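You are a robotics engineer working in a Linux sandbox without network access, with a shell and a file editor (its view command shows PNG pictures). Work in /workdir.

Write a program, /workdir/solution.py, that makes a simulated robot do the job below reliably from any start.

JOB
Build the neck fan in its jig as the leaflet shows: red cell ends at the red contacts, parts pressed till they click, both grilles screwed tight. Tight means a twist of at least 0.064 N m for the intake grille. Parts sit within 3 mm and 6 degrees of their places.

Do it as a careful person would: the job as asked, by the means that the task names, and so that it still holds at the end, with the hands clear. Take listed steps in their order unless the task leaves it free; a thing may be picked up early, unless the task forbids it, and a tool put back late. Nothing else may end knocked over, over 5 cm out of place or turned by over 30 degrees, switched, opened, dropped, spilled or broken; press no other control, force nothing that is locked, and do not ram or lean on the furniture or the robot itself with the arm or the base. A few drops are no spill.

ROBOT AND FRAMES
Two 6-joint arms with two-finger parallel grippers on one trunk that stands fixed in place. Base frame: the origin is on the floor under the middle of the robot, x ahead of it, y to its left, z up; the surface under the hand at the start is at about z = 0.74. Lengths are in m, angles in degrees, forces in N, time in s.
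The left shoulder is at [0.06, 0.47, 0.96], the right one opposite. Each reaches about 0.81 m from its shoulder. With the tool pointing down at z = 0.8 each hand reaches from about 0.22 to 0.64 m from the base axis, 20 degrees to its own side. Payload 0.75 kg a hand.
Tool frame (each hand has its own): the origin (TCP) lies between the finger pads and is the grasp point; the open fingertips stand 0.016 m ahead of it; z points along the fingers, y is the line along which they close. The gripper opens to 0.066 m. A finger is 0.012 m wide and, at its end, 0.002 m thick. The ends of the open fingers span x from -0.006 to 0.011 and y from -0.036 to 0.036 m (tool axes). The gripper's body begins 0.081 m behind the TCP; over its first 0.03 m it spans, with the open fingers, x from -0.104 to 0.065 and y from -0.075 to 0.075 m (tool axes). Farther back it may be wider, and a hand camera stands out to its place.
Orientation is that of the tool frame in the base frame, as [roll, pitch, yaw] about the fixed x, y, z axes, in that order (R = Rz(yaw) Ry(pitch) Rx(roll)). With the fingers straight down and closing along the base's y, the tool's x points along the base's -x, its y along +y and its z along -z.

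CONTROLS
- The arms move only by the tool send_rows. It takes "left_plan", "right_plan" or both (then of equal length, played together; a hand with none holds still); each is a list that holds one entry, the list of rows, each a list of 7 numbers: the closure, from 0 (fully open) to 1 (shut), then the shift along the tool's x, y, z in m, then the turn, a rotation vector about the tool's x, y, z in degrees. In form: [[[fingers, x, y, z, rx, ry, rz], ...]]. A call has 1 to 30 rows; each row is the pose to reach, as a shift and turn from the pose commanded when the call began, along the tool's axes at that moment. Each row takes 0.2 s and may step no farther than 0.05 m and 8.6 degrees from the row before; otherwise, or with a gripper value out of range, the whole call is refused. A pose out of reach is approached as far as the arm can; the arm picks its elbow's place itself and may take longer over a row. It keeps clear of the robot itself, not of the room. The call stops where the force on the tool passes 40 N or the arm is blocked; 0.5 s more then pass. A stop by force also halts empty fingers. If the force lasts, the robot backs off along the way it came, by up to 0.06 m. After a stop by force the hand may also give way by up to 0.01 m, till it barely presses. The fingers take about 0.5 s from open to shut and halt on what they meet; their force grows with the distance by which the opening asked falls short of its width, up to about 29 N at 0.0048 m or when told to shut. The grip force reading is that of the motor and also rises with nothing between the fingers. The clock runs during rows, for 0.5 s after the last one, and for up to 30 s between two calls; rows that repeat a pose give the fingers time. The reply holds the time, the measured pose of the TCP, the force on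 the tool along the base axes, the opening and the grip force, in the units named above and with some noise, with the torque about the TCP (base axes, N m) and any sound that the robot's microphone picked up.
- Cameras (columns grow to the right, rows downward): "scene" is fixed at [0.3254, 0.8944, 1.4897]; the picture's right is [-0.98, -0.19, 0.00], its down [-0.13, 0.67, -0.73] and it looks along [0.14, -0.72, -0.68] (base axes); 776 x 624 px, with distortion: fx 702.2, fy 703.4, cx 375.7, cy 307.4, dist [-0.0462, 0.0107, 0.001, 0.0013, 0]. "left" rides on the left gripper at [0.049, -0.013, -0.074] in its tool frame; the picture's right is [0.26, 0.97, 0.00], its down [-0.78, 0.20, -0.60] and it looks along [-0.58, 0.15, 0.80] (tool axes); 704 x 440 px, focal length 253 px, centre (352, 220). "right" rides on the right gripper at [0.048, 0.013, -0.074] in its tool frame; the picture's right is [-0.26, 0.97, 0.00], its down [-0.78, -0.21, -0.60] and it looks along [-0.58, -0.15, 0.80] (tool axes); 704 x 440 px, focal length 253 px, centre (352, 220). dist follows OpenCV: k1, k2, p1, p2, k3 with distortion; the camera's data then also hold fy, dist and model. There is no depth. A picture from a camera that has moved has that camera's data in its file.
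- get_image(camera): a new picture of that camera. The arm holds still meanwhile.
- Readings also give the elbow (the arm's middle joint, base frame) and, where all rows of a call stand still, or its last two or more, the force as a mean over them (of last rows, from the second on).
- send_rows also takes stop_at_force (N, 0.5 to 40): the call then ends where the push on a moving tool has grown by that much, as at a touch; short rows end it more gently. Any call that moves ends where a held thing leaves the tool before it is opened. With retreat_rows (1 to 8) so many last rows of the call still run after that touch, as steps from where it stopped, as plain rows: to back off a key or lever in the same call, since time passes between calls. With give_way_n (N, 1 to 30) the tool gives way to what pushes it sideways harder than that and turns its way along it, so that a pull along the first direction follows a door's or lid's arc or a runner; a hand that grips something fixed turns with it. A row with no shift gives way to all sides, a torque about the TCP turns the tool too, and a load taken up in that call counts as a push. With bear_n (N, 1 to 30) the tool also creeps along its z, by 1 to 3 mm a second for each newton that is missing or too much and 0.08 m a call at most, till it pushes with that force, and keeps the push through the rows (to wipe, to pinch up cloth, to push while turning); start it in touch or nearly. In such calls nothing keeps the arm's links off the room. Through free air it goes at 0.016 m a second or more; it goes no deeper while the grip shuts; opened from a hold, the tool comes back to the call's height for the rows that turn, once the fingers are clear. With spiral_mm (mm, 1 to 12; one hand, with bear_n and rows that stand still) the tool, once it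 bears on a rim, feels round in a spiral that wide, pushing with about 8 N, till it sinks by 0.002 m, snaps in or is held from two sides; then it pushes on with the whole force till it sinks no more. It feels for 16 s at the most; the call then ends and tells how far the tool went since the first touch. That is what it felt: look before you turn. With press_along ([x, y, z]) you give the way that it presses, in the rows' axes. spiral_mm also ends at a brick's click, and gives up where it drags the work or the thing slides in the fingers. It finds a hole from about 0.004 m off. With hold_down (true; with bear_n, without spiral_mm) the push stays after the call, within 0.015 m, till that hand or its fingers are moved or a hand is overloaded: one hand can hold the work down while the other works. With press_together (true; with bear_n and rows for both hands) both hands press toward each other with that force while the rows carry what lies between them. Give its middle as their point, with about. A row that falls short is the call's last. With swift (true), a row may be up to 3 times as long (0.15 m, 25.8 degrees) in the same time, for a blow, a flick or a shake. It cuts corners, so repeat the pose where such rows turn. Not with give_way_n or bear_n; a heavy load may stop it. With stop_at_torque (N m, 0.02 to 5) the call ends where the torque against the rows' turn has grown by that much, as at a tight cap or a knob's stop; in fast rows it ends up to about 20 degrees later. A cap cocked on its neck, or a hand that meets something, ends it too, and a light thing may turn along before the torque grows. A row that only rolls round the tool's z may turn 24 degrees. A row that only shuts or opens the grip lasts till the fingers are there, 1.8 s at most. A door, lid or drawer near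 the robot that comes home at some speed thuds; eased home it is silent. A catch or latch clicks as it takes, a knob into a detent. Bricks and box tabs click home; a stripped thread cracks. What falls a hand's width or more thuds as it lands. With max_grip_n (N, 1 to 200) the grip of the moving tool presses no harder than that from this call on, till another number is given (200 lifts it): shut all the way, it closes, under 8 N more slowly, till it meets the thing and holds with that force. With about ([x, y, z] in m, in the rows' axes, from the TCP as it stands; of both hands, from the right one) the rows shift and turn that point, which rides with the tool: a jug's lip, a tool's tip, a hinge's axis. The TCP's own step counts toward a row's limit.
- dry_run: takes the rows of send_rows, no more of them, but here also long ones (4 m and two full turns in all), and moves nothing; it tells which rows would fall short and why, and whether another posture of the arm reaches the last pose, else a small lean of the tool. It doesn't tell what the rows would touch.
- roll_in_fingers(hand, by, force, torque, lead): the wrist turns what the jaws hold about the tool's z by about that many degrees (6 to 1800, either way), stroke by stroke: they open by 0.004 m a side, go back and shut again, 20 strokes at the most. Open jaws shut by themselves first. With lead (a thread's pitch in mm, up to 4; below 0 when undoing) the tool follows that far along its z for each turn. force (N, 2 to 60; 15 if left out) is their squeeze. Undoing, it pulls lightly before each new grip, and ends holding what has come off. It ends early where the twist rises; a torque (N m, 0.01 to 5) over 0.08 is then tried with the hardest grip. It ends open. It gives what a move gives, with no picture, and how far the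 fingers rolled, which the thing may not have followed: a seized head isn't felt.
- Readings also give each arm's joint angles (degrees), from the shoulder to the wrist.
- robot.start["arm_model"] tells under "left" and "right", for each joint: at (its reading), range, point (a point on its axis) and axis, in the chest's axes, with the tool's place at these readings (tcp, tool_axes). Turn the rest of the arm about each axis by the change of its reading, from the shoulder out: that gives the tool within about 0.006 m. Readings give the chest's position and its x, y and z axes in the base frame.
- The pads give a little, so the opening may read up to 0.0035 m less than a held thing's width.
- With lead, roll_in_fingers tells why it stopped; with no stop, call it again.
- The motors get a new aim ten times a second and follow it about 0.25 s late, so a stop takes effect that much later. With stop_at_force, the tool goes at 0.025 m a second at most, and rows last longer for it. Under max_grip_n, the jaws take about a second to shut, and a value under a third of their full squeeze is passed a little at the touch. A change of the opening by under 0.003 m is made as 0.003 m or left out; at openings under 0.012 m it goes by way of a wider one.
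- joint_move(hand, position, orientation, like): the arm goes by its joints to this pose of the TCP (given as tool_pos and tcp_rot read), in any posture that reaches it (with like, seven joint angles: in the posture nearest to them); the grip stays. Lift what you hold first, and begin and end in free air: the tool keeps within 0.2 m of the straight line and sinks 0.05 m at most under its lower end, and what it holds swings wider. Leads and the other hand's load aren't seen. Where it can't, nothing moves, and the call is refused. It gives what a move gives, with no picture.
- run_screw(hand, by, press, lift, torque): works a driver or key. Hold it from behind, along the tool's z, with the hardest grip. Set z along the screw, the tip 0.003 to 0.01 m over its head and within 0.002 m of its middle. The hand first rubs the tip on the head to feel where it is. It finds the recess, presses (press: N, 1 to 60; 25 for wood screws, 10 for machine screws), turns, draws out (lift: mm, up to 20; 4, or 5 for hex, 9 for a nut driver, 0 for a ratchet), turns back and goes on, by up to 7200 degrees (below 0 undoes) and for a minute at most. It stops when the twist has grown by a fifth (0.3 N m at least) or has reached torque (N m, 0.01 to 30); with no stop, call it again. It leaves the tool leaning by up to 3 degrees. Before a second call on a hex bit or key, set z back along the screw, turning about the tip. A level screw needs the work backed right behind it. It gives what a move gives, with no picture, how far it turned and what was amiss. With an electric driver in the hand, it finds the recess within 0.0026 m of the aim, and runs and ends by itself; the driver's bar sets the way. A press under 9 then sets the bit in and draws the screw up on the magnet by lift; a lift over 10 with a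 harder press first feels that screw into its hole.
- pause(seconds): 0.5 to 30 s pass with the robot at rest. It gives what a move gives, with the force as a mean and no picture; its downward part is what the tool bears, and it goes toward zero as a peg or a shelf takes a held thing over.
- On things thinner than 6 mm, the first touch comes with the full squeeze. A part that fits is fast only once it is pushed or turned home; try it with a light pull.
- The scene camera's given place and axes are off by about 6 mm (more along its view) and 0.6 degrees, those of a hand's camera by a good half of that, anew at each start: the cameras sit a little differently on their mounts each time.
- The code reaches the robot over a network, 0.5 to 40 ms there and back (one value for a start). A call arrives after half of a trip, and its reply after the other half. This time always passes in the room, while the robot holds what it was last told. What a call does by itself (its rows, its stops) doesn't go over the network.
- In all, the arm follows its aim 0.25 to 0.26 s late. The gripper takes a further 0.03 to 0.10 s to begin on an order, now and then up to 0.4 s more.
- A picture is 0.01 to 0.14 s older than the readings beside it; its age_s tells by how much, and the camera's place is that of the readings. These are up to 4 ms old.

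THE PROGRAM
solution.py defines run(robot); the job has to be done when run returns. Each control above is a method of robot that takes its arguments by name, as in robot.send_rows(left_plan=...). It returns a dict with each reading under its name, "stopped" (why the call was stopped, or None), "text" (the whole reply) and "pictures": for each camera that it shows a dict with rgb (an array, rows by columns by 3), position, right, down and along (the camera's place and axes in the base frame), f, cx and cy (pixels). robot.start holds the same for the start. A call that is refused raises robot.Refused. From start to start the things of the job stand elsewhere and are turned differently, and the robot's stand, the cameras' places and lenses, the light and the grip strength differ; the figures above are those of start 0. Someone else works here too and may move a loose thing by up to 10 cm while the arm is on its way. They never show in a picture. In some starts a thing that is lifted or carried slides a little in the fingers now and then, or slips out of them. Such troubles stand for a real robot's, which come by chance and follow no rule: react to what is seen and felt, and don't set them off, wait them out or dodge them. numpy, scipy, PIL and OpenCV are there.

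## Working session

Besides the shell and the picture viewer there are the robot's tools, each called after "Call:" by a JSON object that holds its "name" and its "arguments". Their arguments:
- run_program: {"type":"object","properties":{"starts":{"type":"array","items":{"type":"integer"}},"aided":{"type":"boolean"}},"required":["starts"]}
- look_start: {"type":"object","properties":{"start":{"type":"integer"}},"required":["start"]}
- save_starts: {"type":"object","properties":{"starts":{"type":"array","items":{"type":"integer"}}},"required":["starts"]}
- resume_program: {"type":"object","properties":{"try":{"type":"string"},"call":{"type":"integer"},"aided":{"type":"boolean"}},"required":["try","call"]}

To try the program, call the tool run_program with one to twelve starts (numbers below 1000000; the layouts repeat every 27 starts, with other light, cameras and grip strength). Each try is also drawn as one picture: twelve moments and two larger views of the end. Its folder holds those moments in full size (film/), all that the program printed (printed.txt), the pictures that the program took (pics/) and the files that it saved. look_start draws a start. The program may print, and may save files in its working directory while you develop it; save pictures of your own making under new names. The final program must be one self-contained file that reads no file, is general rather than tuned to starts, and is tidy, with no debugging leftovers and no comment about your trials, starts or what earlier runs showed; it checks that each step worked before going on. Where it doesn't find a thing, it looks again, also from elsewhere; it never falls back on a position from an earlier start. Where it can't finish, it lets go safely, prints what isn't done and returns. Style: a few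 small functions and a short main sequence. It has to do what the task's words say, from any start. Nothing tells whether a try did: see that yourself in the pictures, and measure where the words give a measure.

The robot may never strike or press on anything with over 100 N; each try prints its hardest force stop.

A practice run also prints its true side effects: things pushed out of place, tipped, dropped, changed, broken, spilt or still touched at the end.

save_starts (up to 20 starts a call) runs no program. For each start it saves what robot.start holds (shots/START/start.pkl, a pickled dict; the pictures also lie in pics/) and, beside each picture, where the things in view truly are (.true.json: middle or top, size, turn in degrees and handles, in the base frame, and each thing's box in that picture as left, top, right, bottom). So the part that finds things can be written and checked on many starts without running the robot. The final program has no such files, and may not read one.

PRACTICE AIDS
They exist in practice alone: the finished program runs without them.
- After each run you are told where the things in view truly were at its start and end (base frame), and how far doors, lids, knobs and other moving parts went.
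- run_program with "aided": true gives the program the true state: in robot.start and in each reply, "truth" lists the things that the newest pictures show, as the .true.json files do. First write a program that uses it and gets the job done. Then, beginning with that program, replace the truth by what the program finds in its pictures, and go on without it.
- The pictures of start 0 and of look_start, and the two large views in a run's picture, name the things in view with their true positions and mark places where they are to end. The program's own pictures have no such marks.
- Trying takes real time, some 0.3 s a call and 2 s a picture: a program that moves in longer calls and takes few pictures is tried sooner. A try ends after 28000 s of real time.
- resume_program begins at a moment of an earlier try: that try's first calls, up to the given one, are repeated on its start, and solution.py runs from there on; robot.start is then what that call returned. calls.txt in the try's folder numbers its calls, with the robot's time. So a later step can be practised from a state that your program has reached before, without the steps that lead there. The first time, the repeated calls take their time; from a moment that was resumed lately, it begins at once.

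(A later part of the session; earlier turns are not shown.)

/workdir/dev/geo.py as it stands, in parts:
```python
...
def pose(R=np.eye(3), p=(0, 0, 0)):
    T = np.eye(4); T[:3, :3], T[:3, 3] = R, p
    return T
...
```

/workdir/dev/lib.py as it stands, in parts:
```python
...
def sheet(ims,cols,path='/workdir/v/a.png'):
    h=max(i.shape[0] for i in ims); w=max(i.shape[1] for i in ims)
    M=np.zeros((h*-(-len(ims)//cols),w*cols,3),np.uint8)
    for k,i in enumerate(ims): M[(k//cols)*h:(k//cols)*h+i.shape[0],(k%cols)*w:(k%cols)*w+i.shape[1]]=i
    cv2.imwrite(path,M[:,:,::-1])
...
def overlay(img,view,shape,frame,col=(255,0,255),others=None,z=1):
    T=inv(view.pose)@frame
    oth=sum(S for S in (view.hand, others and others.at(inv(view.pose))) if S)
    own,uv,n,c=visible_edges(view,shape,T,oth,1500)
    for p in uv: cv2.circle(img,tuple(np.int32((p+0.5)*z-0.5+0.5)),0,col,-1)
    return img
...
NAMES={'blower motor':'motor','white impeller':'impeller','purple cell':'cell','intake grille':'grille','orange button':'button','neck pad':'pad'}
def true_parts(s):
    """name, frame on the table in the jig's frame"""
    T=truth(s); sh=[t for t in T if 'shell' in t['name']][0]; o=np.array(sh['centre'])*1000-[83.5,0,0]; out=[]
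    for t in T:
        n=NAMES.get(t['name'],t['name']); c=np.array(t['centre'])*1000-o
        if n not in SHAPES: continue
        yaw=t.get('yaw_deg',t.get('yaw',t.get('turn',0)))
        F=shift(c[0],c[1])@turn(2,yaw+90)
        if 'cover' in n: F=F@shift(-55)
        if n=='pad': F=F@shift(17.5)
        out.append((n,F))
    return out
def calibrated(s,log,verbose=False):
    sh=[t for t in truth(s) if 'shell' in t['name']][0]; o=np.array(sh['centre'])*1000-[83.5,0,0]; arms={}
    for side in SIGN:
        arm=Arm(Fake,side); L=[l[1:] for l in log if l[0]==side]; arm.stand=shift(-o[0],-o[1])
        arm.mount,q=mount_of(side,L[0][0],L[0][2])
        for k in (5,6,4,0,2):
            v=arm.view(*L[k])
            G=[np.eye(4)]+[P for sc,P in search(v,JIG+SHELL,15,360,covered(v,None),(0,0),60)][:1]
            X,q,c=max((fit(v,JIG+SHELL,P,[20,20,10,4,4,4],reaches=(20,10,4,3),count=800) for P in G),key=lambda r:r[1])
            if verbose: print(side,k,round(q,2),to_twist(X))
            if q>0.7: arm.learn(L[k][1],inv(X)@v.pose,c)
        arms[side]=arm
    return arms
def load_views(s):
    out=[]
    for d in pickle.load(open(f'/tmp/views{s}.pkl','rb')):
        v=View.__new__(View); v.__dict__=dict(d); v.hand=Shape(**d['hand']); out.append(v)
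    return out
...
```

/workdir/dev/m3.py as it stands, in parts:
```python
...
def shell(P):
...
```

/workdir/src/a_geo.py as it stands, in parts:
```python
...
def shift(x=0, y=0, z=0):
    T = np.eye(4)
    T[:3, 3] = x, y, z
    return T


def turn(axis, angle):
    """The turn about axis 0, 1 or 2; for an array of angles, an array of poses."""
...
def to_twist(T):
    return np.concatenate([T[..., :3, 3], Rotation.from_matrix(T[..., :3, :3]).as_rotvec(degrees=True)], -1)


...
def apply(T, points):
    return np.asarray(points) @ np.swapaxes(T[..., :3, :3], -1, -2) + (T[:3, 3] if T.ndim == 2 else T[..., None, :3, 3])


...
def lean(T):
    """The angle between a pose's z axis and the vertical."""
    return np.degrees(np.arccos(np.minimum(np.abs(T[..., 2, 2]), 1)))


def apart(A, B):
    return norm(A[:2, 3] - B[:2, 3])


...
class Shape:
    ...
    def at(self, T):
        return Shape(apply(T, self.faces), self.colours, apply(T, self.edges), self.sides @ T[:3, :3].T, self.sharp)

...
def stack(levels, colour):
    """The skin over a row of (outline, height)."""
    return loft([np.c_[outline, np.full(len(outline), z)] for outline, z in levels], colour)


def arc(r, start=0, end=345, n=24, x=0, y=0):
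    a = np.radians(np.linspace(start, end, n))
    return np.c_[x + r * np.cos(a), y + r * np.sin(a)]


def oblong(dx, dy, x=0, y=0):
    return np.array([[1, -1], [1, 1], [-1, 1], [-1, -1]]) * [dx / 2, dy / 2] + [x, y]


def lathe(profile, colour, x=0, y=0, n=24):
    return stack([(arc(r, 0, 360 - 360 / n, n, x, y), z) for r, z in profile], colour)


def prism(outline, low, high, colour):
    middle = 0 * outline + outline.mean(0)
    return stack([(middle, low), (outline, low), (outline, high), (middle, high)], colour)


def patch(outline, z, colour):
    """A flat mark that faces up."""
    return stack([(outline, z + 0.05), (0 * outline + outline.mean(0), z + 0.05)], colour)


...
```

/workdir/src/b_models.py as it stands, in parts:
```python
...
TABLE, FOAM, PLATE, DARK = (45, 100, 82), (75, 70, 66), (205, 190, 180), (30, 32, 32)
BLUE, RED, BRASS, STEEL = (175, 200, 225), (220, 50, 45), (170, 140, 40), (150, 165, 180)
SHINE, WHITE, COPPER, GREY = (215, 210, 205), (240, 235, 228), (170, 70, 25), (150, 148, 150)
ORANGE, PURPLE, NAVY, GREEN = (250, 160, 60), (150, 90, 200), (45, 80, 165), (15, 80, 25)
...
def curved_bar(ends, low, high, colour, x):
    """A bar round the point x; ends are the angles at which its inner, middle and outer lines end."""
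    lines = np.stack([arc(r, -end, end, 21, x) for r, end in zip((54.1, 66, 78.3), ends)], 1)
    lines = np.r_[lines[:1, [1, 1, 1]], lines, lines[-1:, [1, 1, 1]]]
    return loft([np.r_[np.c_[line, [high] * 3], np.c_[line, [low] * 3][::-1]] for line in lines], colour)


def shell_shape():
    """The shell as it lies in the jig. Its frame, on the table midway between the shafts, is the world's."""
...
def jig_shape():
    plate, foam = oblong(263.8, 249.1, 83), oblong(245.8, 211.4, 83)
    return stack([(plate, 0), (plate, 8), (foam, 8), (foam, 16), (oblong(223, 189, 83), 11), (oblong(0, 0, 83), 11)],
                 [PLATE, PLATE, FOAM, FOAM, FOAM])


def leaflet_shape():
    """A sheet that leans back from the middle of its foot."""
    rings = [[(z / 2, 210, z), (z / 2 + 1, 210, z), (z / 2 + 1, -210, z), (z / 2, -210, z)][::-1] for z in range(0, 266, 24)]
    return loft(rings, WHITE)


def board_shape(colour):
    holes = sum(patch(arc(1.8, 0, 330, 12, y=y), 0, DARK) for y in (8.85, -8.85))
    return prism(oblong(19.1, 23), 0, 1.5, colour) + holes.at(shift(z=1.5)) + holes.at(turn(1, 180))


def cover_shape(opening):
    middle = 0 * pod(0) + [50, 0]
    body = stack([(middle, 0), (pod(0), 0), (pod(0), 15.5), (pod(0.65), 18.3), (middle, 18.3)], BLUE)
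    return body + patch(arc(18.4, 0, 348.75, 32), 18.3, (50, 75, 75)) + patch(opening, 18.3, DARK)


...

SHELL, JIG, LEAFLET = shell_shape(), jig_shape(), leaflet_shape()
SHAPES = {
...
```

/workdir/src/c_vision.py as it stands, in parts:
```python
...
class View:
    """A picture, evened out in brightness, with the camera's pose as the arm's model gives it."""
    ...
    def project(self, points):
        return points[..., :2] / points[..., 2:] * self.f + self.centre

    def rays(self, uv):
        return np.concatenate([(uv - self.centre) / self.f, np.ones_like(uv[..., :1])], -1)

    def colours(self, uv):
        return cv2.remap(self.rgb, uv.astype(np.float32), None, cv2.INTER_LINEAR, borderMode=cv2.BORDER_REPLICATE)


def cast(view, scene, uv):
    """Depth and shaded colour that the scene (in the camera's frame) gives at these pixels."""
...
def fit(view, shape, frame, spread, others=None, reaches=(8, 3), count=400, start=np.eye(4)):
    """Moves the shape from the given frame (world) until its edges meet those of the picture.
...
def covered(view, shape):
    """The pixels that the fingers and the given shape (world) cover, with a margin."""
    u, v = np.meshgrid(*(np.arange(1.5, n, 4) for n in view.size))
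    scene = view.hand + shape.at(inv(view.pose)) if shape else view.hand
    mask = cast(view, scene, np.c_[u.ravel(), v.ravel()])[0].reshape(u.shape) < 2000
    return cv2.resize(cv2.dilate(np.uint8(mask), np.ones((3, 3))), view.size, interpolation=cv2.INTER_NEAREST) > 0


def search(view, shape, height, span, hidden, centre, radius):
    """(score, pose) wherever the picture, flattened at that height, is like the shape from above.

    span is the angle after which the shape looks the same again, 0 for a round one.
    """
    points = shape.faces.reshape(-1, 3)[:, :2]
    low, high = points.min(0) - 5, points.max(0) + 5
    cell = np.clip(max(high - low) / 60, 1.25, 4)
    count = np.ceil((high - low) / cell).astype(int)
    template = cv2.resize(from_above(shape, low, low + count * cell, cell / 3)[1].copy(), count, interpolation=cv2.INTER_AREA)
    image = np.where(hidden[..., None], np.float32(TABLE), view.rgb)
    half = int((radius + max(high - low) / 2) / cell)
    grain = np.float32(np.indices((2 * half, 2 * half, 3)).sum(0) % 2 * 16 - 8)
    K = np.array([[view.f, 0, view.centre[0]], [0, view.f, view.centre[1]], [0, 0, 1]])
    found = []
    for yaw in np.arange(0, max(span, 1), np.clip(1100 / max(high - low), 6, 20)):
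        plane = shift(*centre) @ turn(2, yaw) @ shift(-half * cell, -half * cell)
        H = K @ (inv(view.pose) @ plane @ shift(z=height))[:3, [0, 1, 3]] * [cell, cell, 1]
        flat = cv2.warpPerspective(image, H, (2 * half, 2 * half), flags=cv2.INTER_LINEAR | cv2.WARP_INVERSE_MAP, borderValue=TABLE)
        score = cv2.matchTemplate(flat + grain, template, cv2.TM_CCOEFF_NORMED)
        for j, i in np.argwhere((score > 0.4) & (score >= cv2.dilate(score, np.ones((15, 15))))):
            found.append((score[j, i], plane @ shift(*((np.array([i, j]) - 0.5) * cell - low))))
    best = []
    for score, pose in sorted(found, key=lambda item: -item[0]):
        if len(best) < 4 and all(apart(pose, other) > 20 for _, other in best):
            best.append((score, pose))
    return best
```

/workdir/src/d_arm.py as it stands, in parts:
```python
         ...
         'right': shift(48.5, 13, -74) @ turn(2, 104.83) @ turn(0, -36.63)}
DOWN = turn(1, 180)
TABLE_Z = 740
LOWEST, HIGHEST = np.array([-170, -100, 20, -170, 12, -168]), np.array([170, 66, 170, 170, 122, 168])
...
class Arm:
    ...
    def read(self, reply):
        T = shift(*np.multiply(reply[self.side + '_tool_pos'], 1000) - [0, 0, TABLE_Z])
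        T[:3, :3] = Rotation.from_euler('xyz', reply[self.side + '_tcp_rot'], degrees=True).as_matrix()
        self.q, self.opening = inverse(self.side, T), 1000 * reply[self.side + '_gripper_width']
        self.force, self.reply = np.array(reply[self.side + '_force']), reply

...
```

View /workdir/v/a.png

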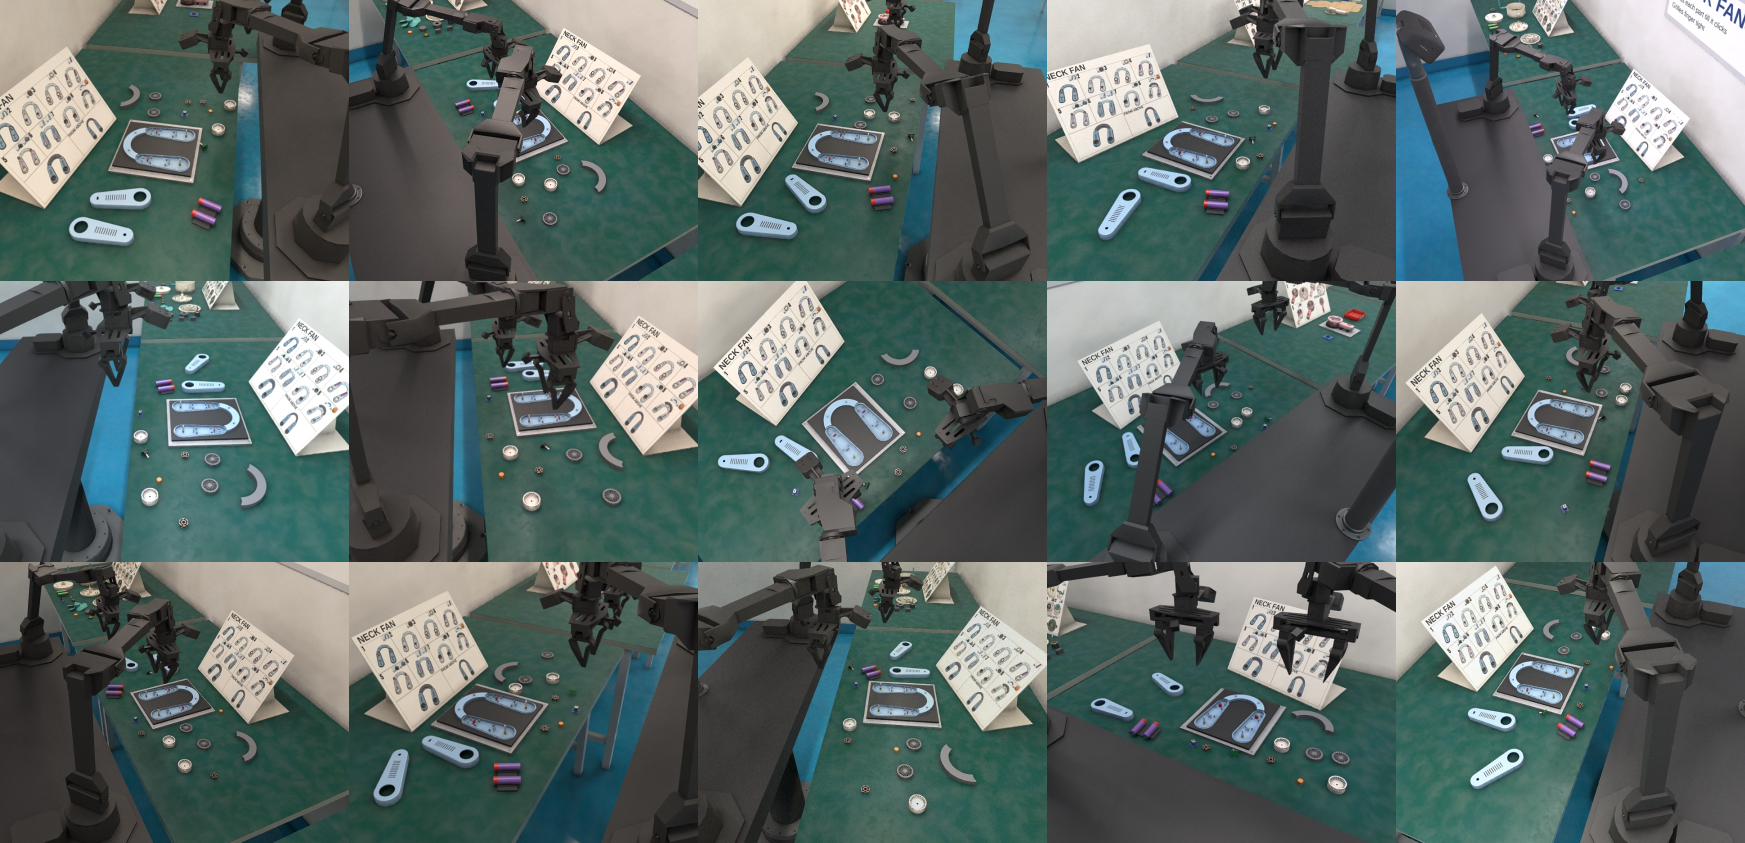

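```bash
cd /workdir/src; python - <<'E'
p='b_models.py'; s=open(p).read()
a=s.index('SHELL, JIG, LEAFLET')
s=s[:a]+'''def hand_points(opening):
    """Points in the tool's frame: close together on the fingertips, farther apart on the rest of the hand."""
    tips = [(x, side * (opening / 2 + y), 16.4 - back) for side in (1, -1) for back in range(0, 41, 4)
            for x in np.linspace(-2 - 0.35 * back, 8.5 + 0.28 * back, 3 + back // 8) for y in (0.1 * back, 0.6 + 0.47 * back)]
    blocks = [((-20, 23), (-25 - opening / 2, 25 + opening / 2), -36), ((-29, 38), (-42 - opening / 2, 42 + opening / 2), -62),
              ((-25, 25), (-78, 78), -81), ((40, 68), (-27, 27), -66), ((-106, 72), (-27, 27), -88), ((-60, 60), (-50, 50), -170)]
    body = [(x, y, z) for xs, ys, z in blocks for x in np.linspace(*xs, 4) for y in np.linspace(*ys, 5)]
    return np.array(tips), np.array(body)


def hold(x, y, z, yaw, tilt):
    """The tool's pose in a part's frame, with the middle of the fingertips at x, y, z."""
    return shift(x, y, z) @ turn(2, yaw) @ turn(1, -tilt) @ DOWN @ inv(TIP)


class Kind:
    """A sort of part: its shape, the turns that leave it alike and where it can be pinched.

    Each pinch is (x, y, z, yaw, width); rests are its poses on the table.
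    """

    def __init__(self, shape, period, pinches, rests=(np.eye(4),), spins=None):
        self.shape, self.period, self.rests = shape, period, rests
        self.spins = turn(2, np.arange(0, 360, period or 15)) if spins is None else spins
        self.holds = [(hold(x, y, z + 3 * abs(np.sin(np.radians(tilt))), yaw + flip, tilt), width)
                      for x, y, z, yaw, width in pinches for flip in (0, 180)[:1 + (period == 360)] for tilt in range(-40, 41, 8)]


DOWN, TIP = turn(1, 180), shift(3.2, 0, 16.4)
SHELL, JIG, LEAFLET = shell_shape(), jig_shape(), leaflet_shape()
MOTOR = lathe([(0, 0), (11.15, 0), (11.15, 9.5), (9.7, 9.5), (9.7, 9), (5.5, 9), (5.5, 9.5), (4, 9.5), (4, 0.1), (0, 0.1)],
              [DARK, (60, 70, 65), SHINE, COPPER, COPPER, COPPER, SHINE, DARK, DARK])
IMPELLER = lathe([(0, 0), (22, 0), (22.1, 18.6), (19.6, 18.6), (19.6, 13), (2, 13), (0, 13)], [WHITE] * 5 + [DARK], n=32)
CELL = lathe([(0, -32.3), (9.1, -32.3), (9.1, 21.5), (9.1, 32.3), (4, 32.3), (0, 32.3)], [STEEL, PURPLE, RED, RED, STEEL])
SWITCH = board_shape(GREEN) + prism(oblong(12, 12), 1.5, 11.5, (45, 42, 42)) + lathe([(2.05, 11.5), (2.05, 25.6), (0, 25.6)], WHITE, n=12)
SOCKET = board_shape(NAVY) + prism(oblong(9.2, 11.3), 1.5, 15.9, [SHINE, (60, 80, 115), SHINE]) + patch(oblong(2.6, 8), 15.9, (80, 80, 80))
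GRILLE = lathe([(0, 0), (23.6, 0), (23.6, 9.6), (19.1, 9.6), (5.5, 9.6), (0, 9.6)], [GREY] * 3 + [(70, 75, 75), GREY], n=32)
COVER_PINCHES = [(x, 0, 6, 0, 62.2 - x / 6) for x in (30, 55, 80)]
TOPPLED = shift(z=6) @ turn(1, -108) @ shift(z=-13)
KINDS = {
    'motor': Kind(MOTOR, 0, [(0, 0, 3, 0, 22.3)]),
    'impeller': Kind(IMPELLER, 0, [(0, 0, 11, 0, 44.2)]),
    'cell': Kind(CELL.at(turn(1, 90)), 360, [(0, 0, -4, 0, 18.2)], [shift(z=14.5)], turn(0, np.arange(-24, 25, 12))),
    'switch board': Kind(SWITCH, 180, [(0, 0, 4.5, 0, 12), (0, 0, 4.5, 90, 12)], [TOPPLED, np.eye(4)]),
    'charge board': Kind(SOCKET, 180, [(0, 0, 7, 0, 11.3), (0, 0, 7, 90, 9.2)]),
    'socket cover': Kind(cover_shape(oblong(5, 10.6, 119.4)), 360, COVER_PINCHES),
    'button cover': Kind(cover_shape(arc(3.9, x=119.4)), 360, COVER_PINCHES),
    'grille': Kind(GRILLE, 0, [(0, 0, 3, 0, 47.2)]),
    'pad': Kind(curved_bar((69.3, 69, 72.5), 0, 13.5, GREY, -66), 360,
                [(*arc(66, a, a, 1, -66)[0], 4, a + 90, 24.2) for a in range(-48, 49, 16)]),
    'button': Kind(lathe([(0, 0), (7.1, 0), (7.1, 8.8), (6.3, 9.6), (0, 9.6)], ORANGE), 0, [(0, 0, 3, 0, 14.2)]),
}

# The leaflet's steps: each part with its place in the shell.
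STEPS = [('motor', 0, 66, 11.3), ('motor', 0, -66, 11.3), ('impeller', 0, 66, 12.5), ('impeller', 0, -66, 12.5),
         ('cell', 67.9, 66, 20.7), ('cell', 67.9, -66, 20.7),
         ('switch board', 118.8, -66, 16.1), ('charge board', 118.8, 66, 16.1),
         ('socket cover', 0, 66, 16.9), ('button cover', 0, -66, 16.9), ('grille', 0, 66, 35.2), ('grille', 0, -66, 35.2),
         ('pad', 185.6, 0, 22.5), ('button', 118.8, -66, 35.5)]
'''
open(p,'w').write(s)
p='d_arm.py'; s=open(p).read(); s=s.replace("DOWN = turn(1, 180)\n",""); open(p,'w').write(s)
E
cd ../dev; sed -i "s/^def true_parts/SHAPES={n:k.shape for n,k in KINDS.items()}\ndef true_parts/" lib.py
cat > t5.py <<'E'
from lib import *
def mosaic(views):
    """The table as one picture from far above, put together from the views."""
    top = View({'rgb': np.zeros((350, 275, 3)), 'f': 2500, 'cx': 125, 'cy': 175}, shift(z=1e4) @ turn(0, 180), None)
    ground = apply(top.pose, 1e4 * top.rays(np.dstack(np.meshgrid(*map(np.arange, top.size))).astype(float)))
    layers = []
    for view in views:
        points = apply(inv(view.pose), ground)
        uv = view.project(points).astype(np.float32)
        hidden = cv2.remap(np.uint8(covered(view, None)), uv, None, cv2.INTER_NEAREST, borderValue=1)
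        layers.append(np.ma.masked_array(view.colours(uv), np.dstack([hidden | (points[..., 2] < 50) | (norm(points, axis=2) > 650)] * 3)))
    top.rgb = np.ma.median(np.ma.stack(layers), 0).filled(0).astype(np.float32)
    return top
FOOT=patch(oblong(60,420,30),0,WHITE)
ims=[]
for s in (0,3,5,11,13,22):
    V=load_views(s); t=time.time(); top=mosaic([V[k] for k in (0,5,6,7,12,13)]); 
    r=search(top,FOOT+patch(oblong(110,470,5),-.02,TABLE),0,360,top.rgb.max(2)==0,(300,0),150)
    print(s,time.time()-t,[(round(float(sc),2),to_twist(P)[[0,1,5]].round()) for sc,P in r])
    X=[P for sc,P in r if P[0,0]>0][0]
    for k in (5,4,12):
        Y,q,c=fit(V[k],LEAFLET,X,[15,15,.5,.1,.1,4],reaches=(15,6,3)); print(q,to_twist(Y))
    im=np.clip(top.rgb,0,255).astype(np.uint8); cv2.polylines(im,[np.int32(top.project(apply(inv(top.pose)@X,np.c_[oblong(60,420,30),[0]*4])))],True,(255,0,255))
    ims+=[im,np.clip(mosaic(V).rgb,0,255).astype(np.uint8),cv2.resize(overlay(np.clip(V[5].rgb,0,255).astype(np.uint8),V[5],LEAFLET,X),None,fx=.4,fy=.4,interpolation=cv2.INTER_AREA)]
sheet(ims,6)
E
python t5.py
```

```text
0 0.40656113624572754 [(0.82, array([314., 101., -12.])), (0.76, array([310.,  81.,  -6.])), (0.73, array([487.,  50., 180.])), (0.73, array([ 475.,  113., -168.]))]
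0.7739397008658372 [311.83  81.64  -0.08   0.01   0.06 -10.7 ]
0.8062989705081104 [311.46  76.08   0.84  -0.05  -0.05 -10.94]
0.21792028361514149 [300.46  92.47  -0.02  -0.03   0.     9.  ]
3 0.3675081729888916 [(0.85, array([327.,  19.,  -6.])), (0.8, array([443.,  18., 180.])), (0.71, array([443., -74., 180.])), (0.63, array([333.,  46., -18.]))]
0.8734146827105236 [327.08  22.46   0.     0.02   0.03  -7.67]
0.8410814607670659 [328.31  22.01   0.46   0.06   0.02  -7.6 ]
0.9173056120727523 [329.44  21.07   0.    -0.01   0.01  -7.08]
5 0.3574182987213135 [(0.82, array([491., -94., 180.])), (0.79, array([491., -22., 180.])), (0.78, array([ 491., -146.,  180.])), (0.67, array([295., -54.,  -6.]))]
0.8502229515697083 [320.08 -63.29   0.08   0.03   0.04   4.95]
0.8676515752371795 [321.06 -64.34   1.05   0.13  -0.04   4.05]
0.6624205610669581 [262.61 -78.08  -0.03  -0.04   0.03   7.71]
11 0.42685532569885254 [(0.81, array([289., -58.,   0.])), (0.76, array([395., -50., 180.])), (0.73, array([396., -72., 174.])), (0.67, array([ 387., -156.,  174.]))]
0.9120414998271975 [288.92 -54.11   0.     0.01   0.01  -1.86]
0.894437196136735 [287.58 -54.56   0.86   0.05  -0.08  -2.17]
0.874219595340957 [289.79 -55.72  -0.25  -0.02   0.05  -1.28]
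13 0.41925811767578125 [(0.82, array([319., -60.,   6.])), (0.79, array([547., -78., 180.])), (0.78, array([547.,  -2., 180.])), (0.6, array([318., -28.,  -6.]))]
0.9199690134049915 [314.44 -50.23  -0.     0.04   0.02   4.1 ]
0.8722731830566847 [316.48 -51.73   0.97   0.11   0.01   4.32]
0.8623983000038868 [314.74 -52.01  -0.01  -0.04   0.04   5.44]
22 0.4154353141784668 [(0.79, array([395., -54., 180.])), (0.74, array([ 395., -130.,  180.])), (0.71, array([253., -42.,   0.])), (0.69, array([ 397.,  -12., -174.]))]
0.8511213661584777 [251.76 -37.83  -0.22   0.03   0.05  -0.77]
0.8509307142951429 [250.71 -38.19   0.86   0.07  -0.03  -1.33]
0.7675758250873825 [248.77 -39.88  -0.01  -0.02   0.02   0.41]
```

View /workdir/v/a.png

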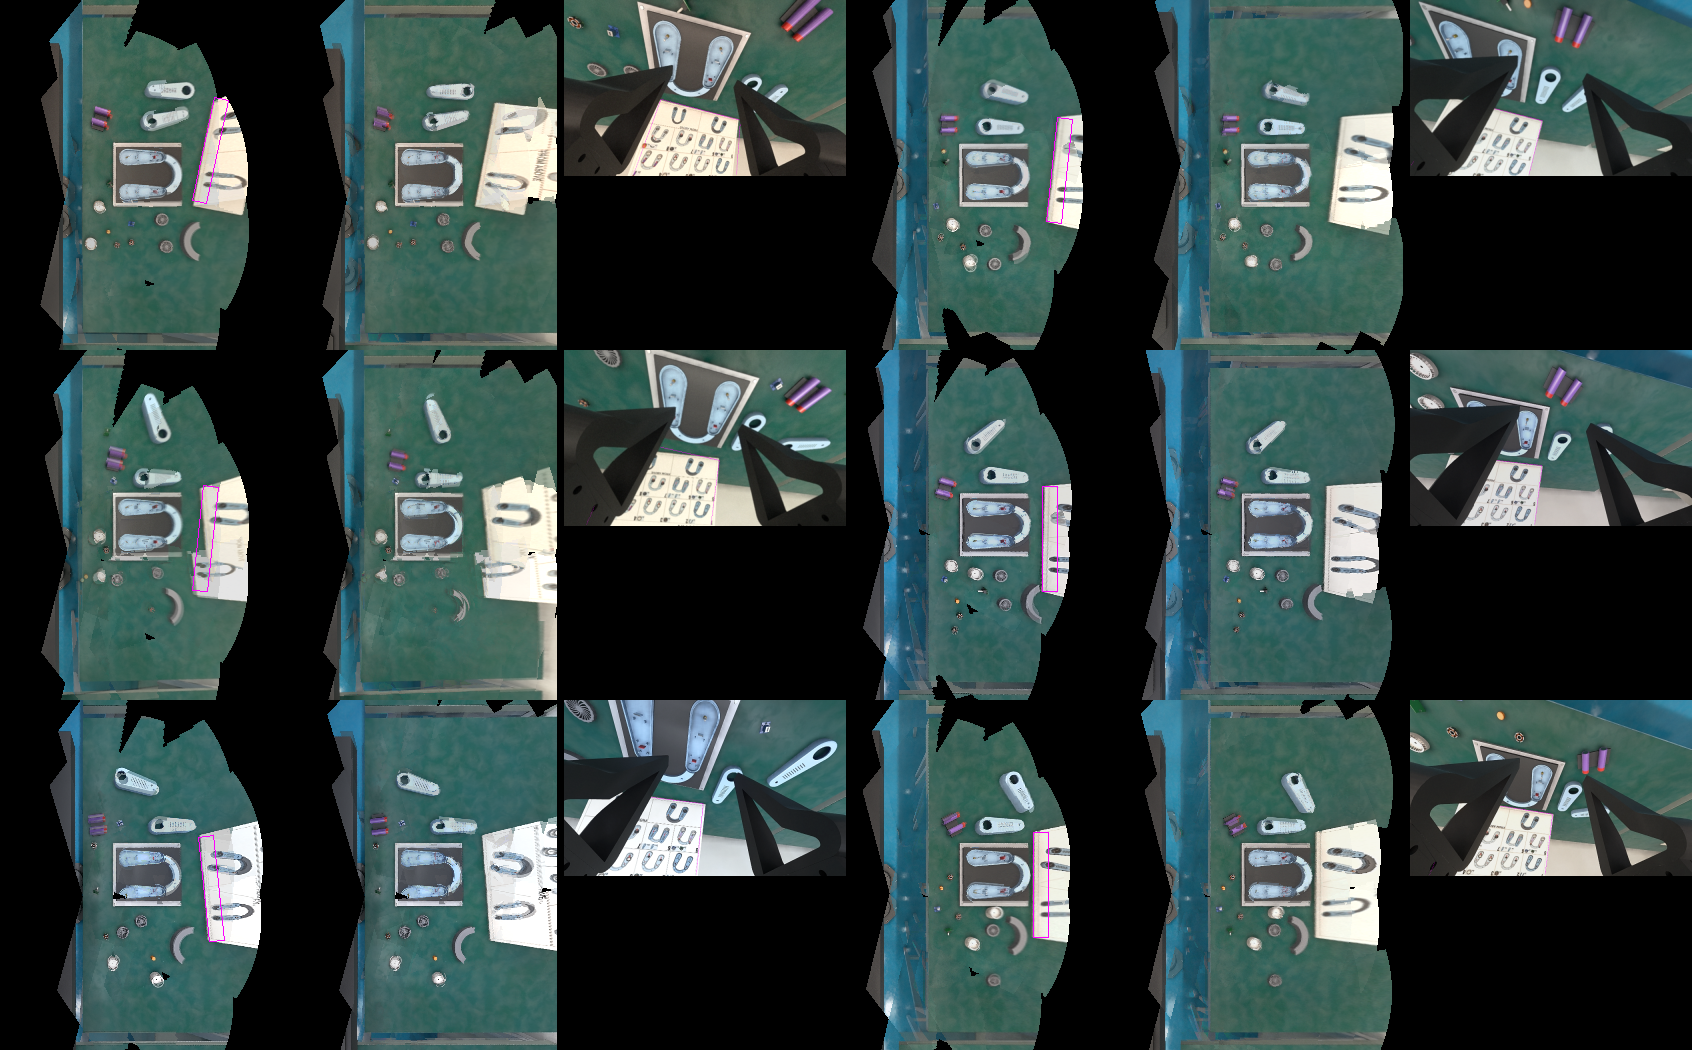

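```bash
cd /workdir/src; python - <<'E'
p='c_vision.py'; s=open(p).read()
s=s.replace('''def search(view, shape, height, span, hidden, centre, radius):
    """(score, pose) wherever the picture, flattened at that height, is like the shape from above.

    span is the angle after which the shape looks the same again, 0 for a round one.
    """
    points = shape.faces.reshape(-1, 3)[:, :2]
    low, high = points.min(0) - 5, points.max(0) + 5
''','''def search(view, shape, span, hidden, centre, radius):
    """(score, pose) wherever the flattened picture is like the shape from above, turned within the span of angles."""
    points = shape.faces.reshape(-1, 3)
    low, high, height = points.min(0)[:2] - 5, points.max(0)[:2] + 5, min(0.8 * points[:, 2].max(), 16)
''').replace("np.arange(0, max(span, 1), np.clip","np.arange(0, max(span, 1), np.clip").replace("plane = shift(*centre) @ turn(2, yaw) @","plane = shift(*centre) @ turn(2, yaw - span / 2) @")
s+='''

def likeness(view, shape, others=None):
    """How well the picture's colours agree with a shape (world): 1 if alike, 0 if it shows only the ground."""
    seen = shape.at(inv(view.pose))
    corners = view.project(seen.faces.reshape(-1, 3))
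    low, high = np.clip(corners.min(0) - 4, 0, view.size - 1), np.clip(corners.max(0) + 4, 0, view.size - 1)
    uv = np.dstack(np.meshgrid(*np.linspace(low, high, 40).T)).reshape(-1, 2)
    (depth, paint), colours = cast(view, seen, uv), view.colours(uv[None])[0]
    behind, ground = cast(view, view.hand + others.at(inv(view.pose)) if others else view.hand, uv)
    on, off = depth < behind, (depth >= 2000) & (behind >= 2000)
    bias = np.median(colours[off], 0) - TABLE if off.sum() > 50 else 0
    found, wanted = (colours - ground - bias * (behind >= 2000)[:, None])[on], (paint - ground)[on]
    return 2 * (found * wanted).sum() / ((found ** 2).sum() + (wanted ** 2).sum() + 1)


def slot_share(view, pose):
    """Over 0.6 if the opening at a cover's narrow end is a slot across it, about 0.5 if it is round."""
    grid = np.dstack(np.meshgrid(*[np.arange(-9, 9.1, 0.5)] * 2, [18.3])).reshape(37, 37, 3)
    light = view.colours(view.project(apply(inv(view.pose) @ pose @ shift(119.4), grid))).sum(2)
    moments = cv2.moments(np.maximum(light.min() + 0.55 * (np.median(light) - light.min()) - light, 0))
    return moments['mu02'] / (moments['mu02'] + moments['mu20'] + 1e-9)


def detect(view, name, hidden, centre, radius):
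    """(score, name, pose) for whatever looks like such a part on the table."""
    kind, found = KINDS[name], []
    for rest in kind.rests:
        shape = kind.shape.at(rest)
        for score, place in search(view, shape, 360 if lean(rest) > 45 else kind.period, hidden, centre, radius):
            place, quality, _ = fit(view, shape, place, [5, 5, 1, 0.5, 0.5, 8 if kind.period else 0.1], JIG, (5, 3), 150)
            if 'cover' in name and (slot_share(view, place) > 0.6) != (name == 'socket cover'):
                quality /= 2
            found.append((score * quality * likeness(view, shape.at(place), JIG), name, place @ rest))
    return found


def mosaic(views):
    """The table as one picture from far above, put together from the views; black where none shows it."""
    top = View({'rgb': np.zeros((350, 275, 3)), 'f': 2500, 'cx': 125, 'cy': 175}, shift(z=1e4) @ turn(0, 180), None)
    ground, layers = apply(top.pose, 1e4 * top.rays(np.dstack(np.meshgrid(*map(np.arange, top.size))))), []
    for view in views:
        points = apply(inv(view.pose), ground)
        uv = view.project(points).astype(np.float32)
        hidden = cv2.remap(np.uint8(covered(view, None)), uv, None, cv2.INTER_NEAREST, borderValue=1)
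        hidden |= (points[..., 2] < 50) | (norm(points, axis=2) > 700)
        layers.append(np.ma.masked_array(view.colours(uv), np.dstack([hidden] * 3)))
    top.rgb = np.ma.median(np.ma.stack(layers), 0).filled(0).astype(np.float32)
    return top
'''
open(p,'w').write(s)
E
cd ../dev; sed -i 's/search(v,JIG+SHELL,15,360,/search(v,JIG+SHELL,360,/' lib.py
cat > t2.py <<'E'
from lib import *
for s in map(int,sys.argv[1:]):
    V=load_views(s); tp=true_parts(s); res=[]; t=time.time(); sl=[]
    for k,v in enumerate(V):
        if k in(0,7): continue
        hid=covered(v,JIG); c=v.pose[:3,3]; d=v.pose[:3,:3]@[0,-.3,1]; c=(c-d*c[2]/d[2])[:2]
        for n in KINDS:
            for sc,_,X in detect(v,n,hid,c,280):
                m=min(tp,key=lambda t:apart(t[1],X)); e=apart(m[1],X)
                res.append((n,k,sc,0,m[0] if e<18 else '-',e,norm(X[:3,3]-v.pose[:3,3]),X))
                if n=='socket cover' and e<5: sl.append((m[0][:3],round(slot_share(v,X),2)))
    print('start',s,time.time()-t,sl)
    for n in KINDS:
        R=sorted([r for r in res if r[0]==n],key=lambda r:-r[2])
        print(n,' TRUE:',' '.join(f'{r[2]:.2f}' for r in R if r[4]==n),'  false:',' '.join(f'{r[2]:.2f}({r[4][:8]},{r[7][0,3]:.0f},{r[7][1,3]:.0f})' for r in [r for r in R if r[4]!=n][:3]))
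E
(python t2.py 0 3 > /tmp/o1 &  python t2.py 13 22 > /tmp/o2; wait); cat /tmp/o1 /tmp/o2
```

```text
start 0 44.1494140625 [('soc', 0.83), ('but', 0.53), ('but', 0.48), ('soc', 0.9), ('soc', 0.87), ('but', 0.44)]
motor  TRUE: 0.49 0.47 0.36 0.31   false: 
impeller  TRUE: 0.60 0.58 0.55 0.54   false: 0.32(-,100,331) 0.27(-,99,331) 0.26(-,206,236)
cell  TRUE: 0.59 0.51 0.47 0.45 0.42 0.11   false: 0.12(-,138,201) 0.07(-,50,-663) 0.07(-,211,-663)
switch board  TRUE: 0.14   false: 0.14(button c,227,327) 0.14(-,314,-36) 0.10(-,44,-200)
charge board  TRUE: 0.51 0.47 0.44   false: 0.08(button,-72,-226) 0.08(-,-131,204) 0.07(button,-70,-235)
socket cover  TRUE: 0.81 0.79 0.67 0.27   false: 0.40(button c,218,330) 0.39(button c,217,330) 0.38(button c,219,332)
button cover  TRUE: 0.81 0.81 0.77 0.15   false: 0.40(socket c,91,209) 0.39(socket c,91,209) 0.33(socket c,91,208)
grille  TRUE: 0.56 0.53 0.50 0.47 0.32 0.30 0.27   false: 
pad  TRUE: 0.78 0.77 0.63   false: 0.51(-,233,-237) 0.51(-,234,-240) 0.51(-,234,-285)
button  TRUE: 0.71 0.62 0.59   false: 0.36(-,-66,246) 0.31(-,-79,201) 0.31(-,-67,231)
start 3 43.17245173454285 [('but', 0.56), ('soc', 0.88), ('but', 0.5), ('soc', 0.79), ('but', 0.49), ('but', 0.46), ('soc', 0.73)]
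motor  TRUE: 0.46 0.42 0.37 0.31 0.28   false: 
impeller  TRUE: 0.69 0.65 0.62 0.56 0.39   false: 0.27(-,182,302) 0.24(-,166,184) 0.22(-,183,304)
cell  TRUE: 0.57 0.56 0.53 0.48   false: 0.08(-,-289,-531) 0.07(-,153,172) 0.06(-,54,169)
switch board  TRUE: 0.54 0.54 0.36   false: 0.25(-,51,317) 0.22(-,482,-186) 0.18(-,-132,-144)
charge board  TRUE: 0.49 0.42 0.41 0.32   false: 0.09(-,-117,180) 0.08(button,-113,98) 0.08(button,-111,98)
socket cover  TRUE: 0.80 0.80 0.66   false: 0.37(button c,68,336) 0.37(button c,70,338) 0.33(button c,67,335)
button cover  TRUE: 0.75 0.74 0.67 0.64   false: 0.40(socket c,48,190) 0.40(socket c,48,191) 0.33(socket c,47,190)
grille  TRUE: 0.52 0.51 0.50 0.49 0.44 0.41 0.36   false: 0.15(impeller,-7,-354) 0.15(impeller,-7,-345) 0.11(impeller,-10,-343)
pad  TRUE: 0.68 0.63 0.53 0.53 0.35 0.32 0.32   false: 0.37(-,196,-297) 0.31(-,193,-302) 0.30(-,200,-242)
button  TRUE: 0.61 0.50   false: 0.24(-,-202,-177) 0.23(charge b,-137,-126) 0.20(-,-65,227)
start 13 42.60763621330261 [('but', 0.5), ('soc', 0.9), ('but', 0.53), ('soc', 0.88), ('but', 0.46), ('soc', 0.88), ('soc', 0.86)]
motor  TRUE: 0.48 0.42 0.41 0.33   false: 
impeller  TRUE: 0.58 0.57 0.55 0.49 0.48 0.36 0.19   false: 0.33(-,99,338) 0.30(-,95,337) 0.29(-,237,190)
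cell  TRUE: 0.47 0.46 0.41 0.38   false: 0.11(-,-187,-623) 0.10(-,224,177) 0.09(-,84,-660)
switch board  TRUE: 0.51 0.47   false: 0.20(button c,-18,358) 0.14(-,341,30) 0.14(-,-43,-383)
charge board  TRUE: 0.32   false: 0.09(button,107,-338) 0.08(button,104,-325) 0.08(button,102,-324)
socket cover  TRUE: 0.75 0.71 0.66 0.50   false: 0.39(button c,-15,374) 0.39(button c,-16,376) 0.39(button c,-14,375)
button cover  TRUE: 0.78 0.78 0.77   false: 0.37(socket c,122,193) 0.36(socket c,121,193) 0.33(socket c,120,193)
grille  TRUE: 0.45 0.43 0.37 0.30 0.27 0.23   false: 0.14(impeller,126,-411) 0.14(impeller,126,-418) 0.13(impeller,126,-417)
pad  TRUE: 0.76 0.75 0.73 0.33   false: 0.53(-,191,-283) 0.52(-,206,-245) 0.50(-,205,-245)
button  TRUE: 0.74 0.72 0.63 0.60   false: 0.21(-,-86,232) 0.19(-,-80,188) 0.17(-,-83,174)
start 22 44.01462244987488 [('but', 0.54), ('but', 0.46), ('soc', 0.89), ('but', 0.47), ('soc', 0.87), ('but', 0.43), ('soc', 0.83), ('soc', 0.22)]
motor  TRUE: 0.54 0.45 0.43 0.40 0.40 0.22   false: 0.05(-,-42,194) 0.03(-,-268,-6)
impeller  TRUE: 0.65 0.60 0.58 0.57 0.56 0.54 0.48   false: 0.34(-,198,273) 0.33(-,164,190) 0.31(-,199,271)
cell  TRUE: 0.66 0.64 0.59 0.54 0.52 0.43 0.34   false: 0.11(-,164,-286) 0.11(-,198,306) 0.09(-,167,-285)
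switch board  TRUE: 0.32 0.27 0.10   false: 0.19(-,11,187) 0.19(-,-184,-219) 0.16(-,289,40)
charge board  TRUE: 0.46 0.44   false: 0.09(-,-110,210) 0.08(-,-87,170) 0.08(-,-89,170)
socket cover  TRUE: 0.79 0.74 0.70 0.11   false: 0.36(button c,143,375) 0.30(button c,144,375) 0.23(button c,143,375)
button cover  TRUE: 0.72 0.60 0.32 0.18   false: 0.40(socket c,46,190) 0.37(socket c,46,190) 0.34(socket c,46,190)
grille  TRUE: 0.52 0.50 0.48 0.47 0.41   false: 0.14(impeller,87,-160) 0.13(impeller,0,-273) 0.13(impeller,3,-273)
pad  TRUE: 0.75 0.74 0.69   false: 0.37(-,188,-256) 0.37(-,187,-257) 0.36(-,182,-212)
button  TRUE: 0.67 0.66   false: 0.30(charge b,-132,-136) 0.29(-,-55,227) 0.26(-,-38,182)
```

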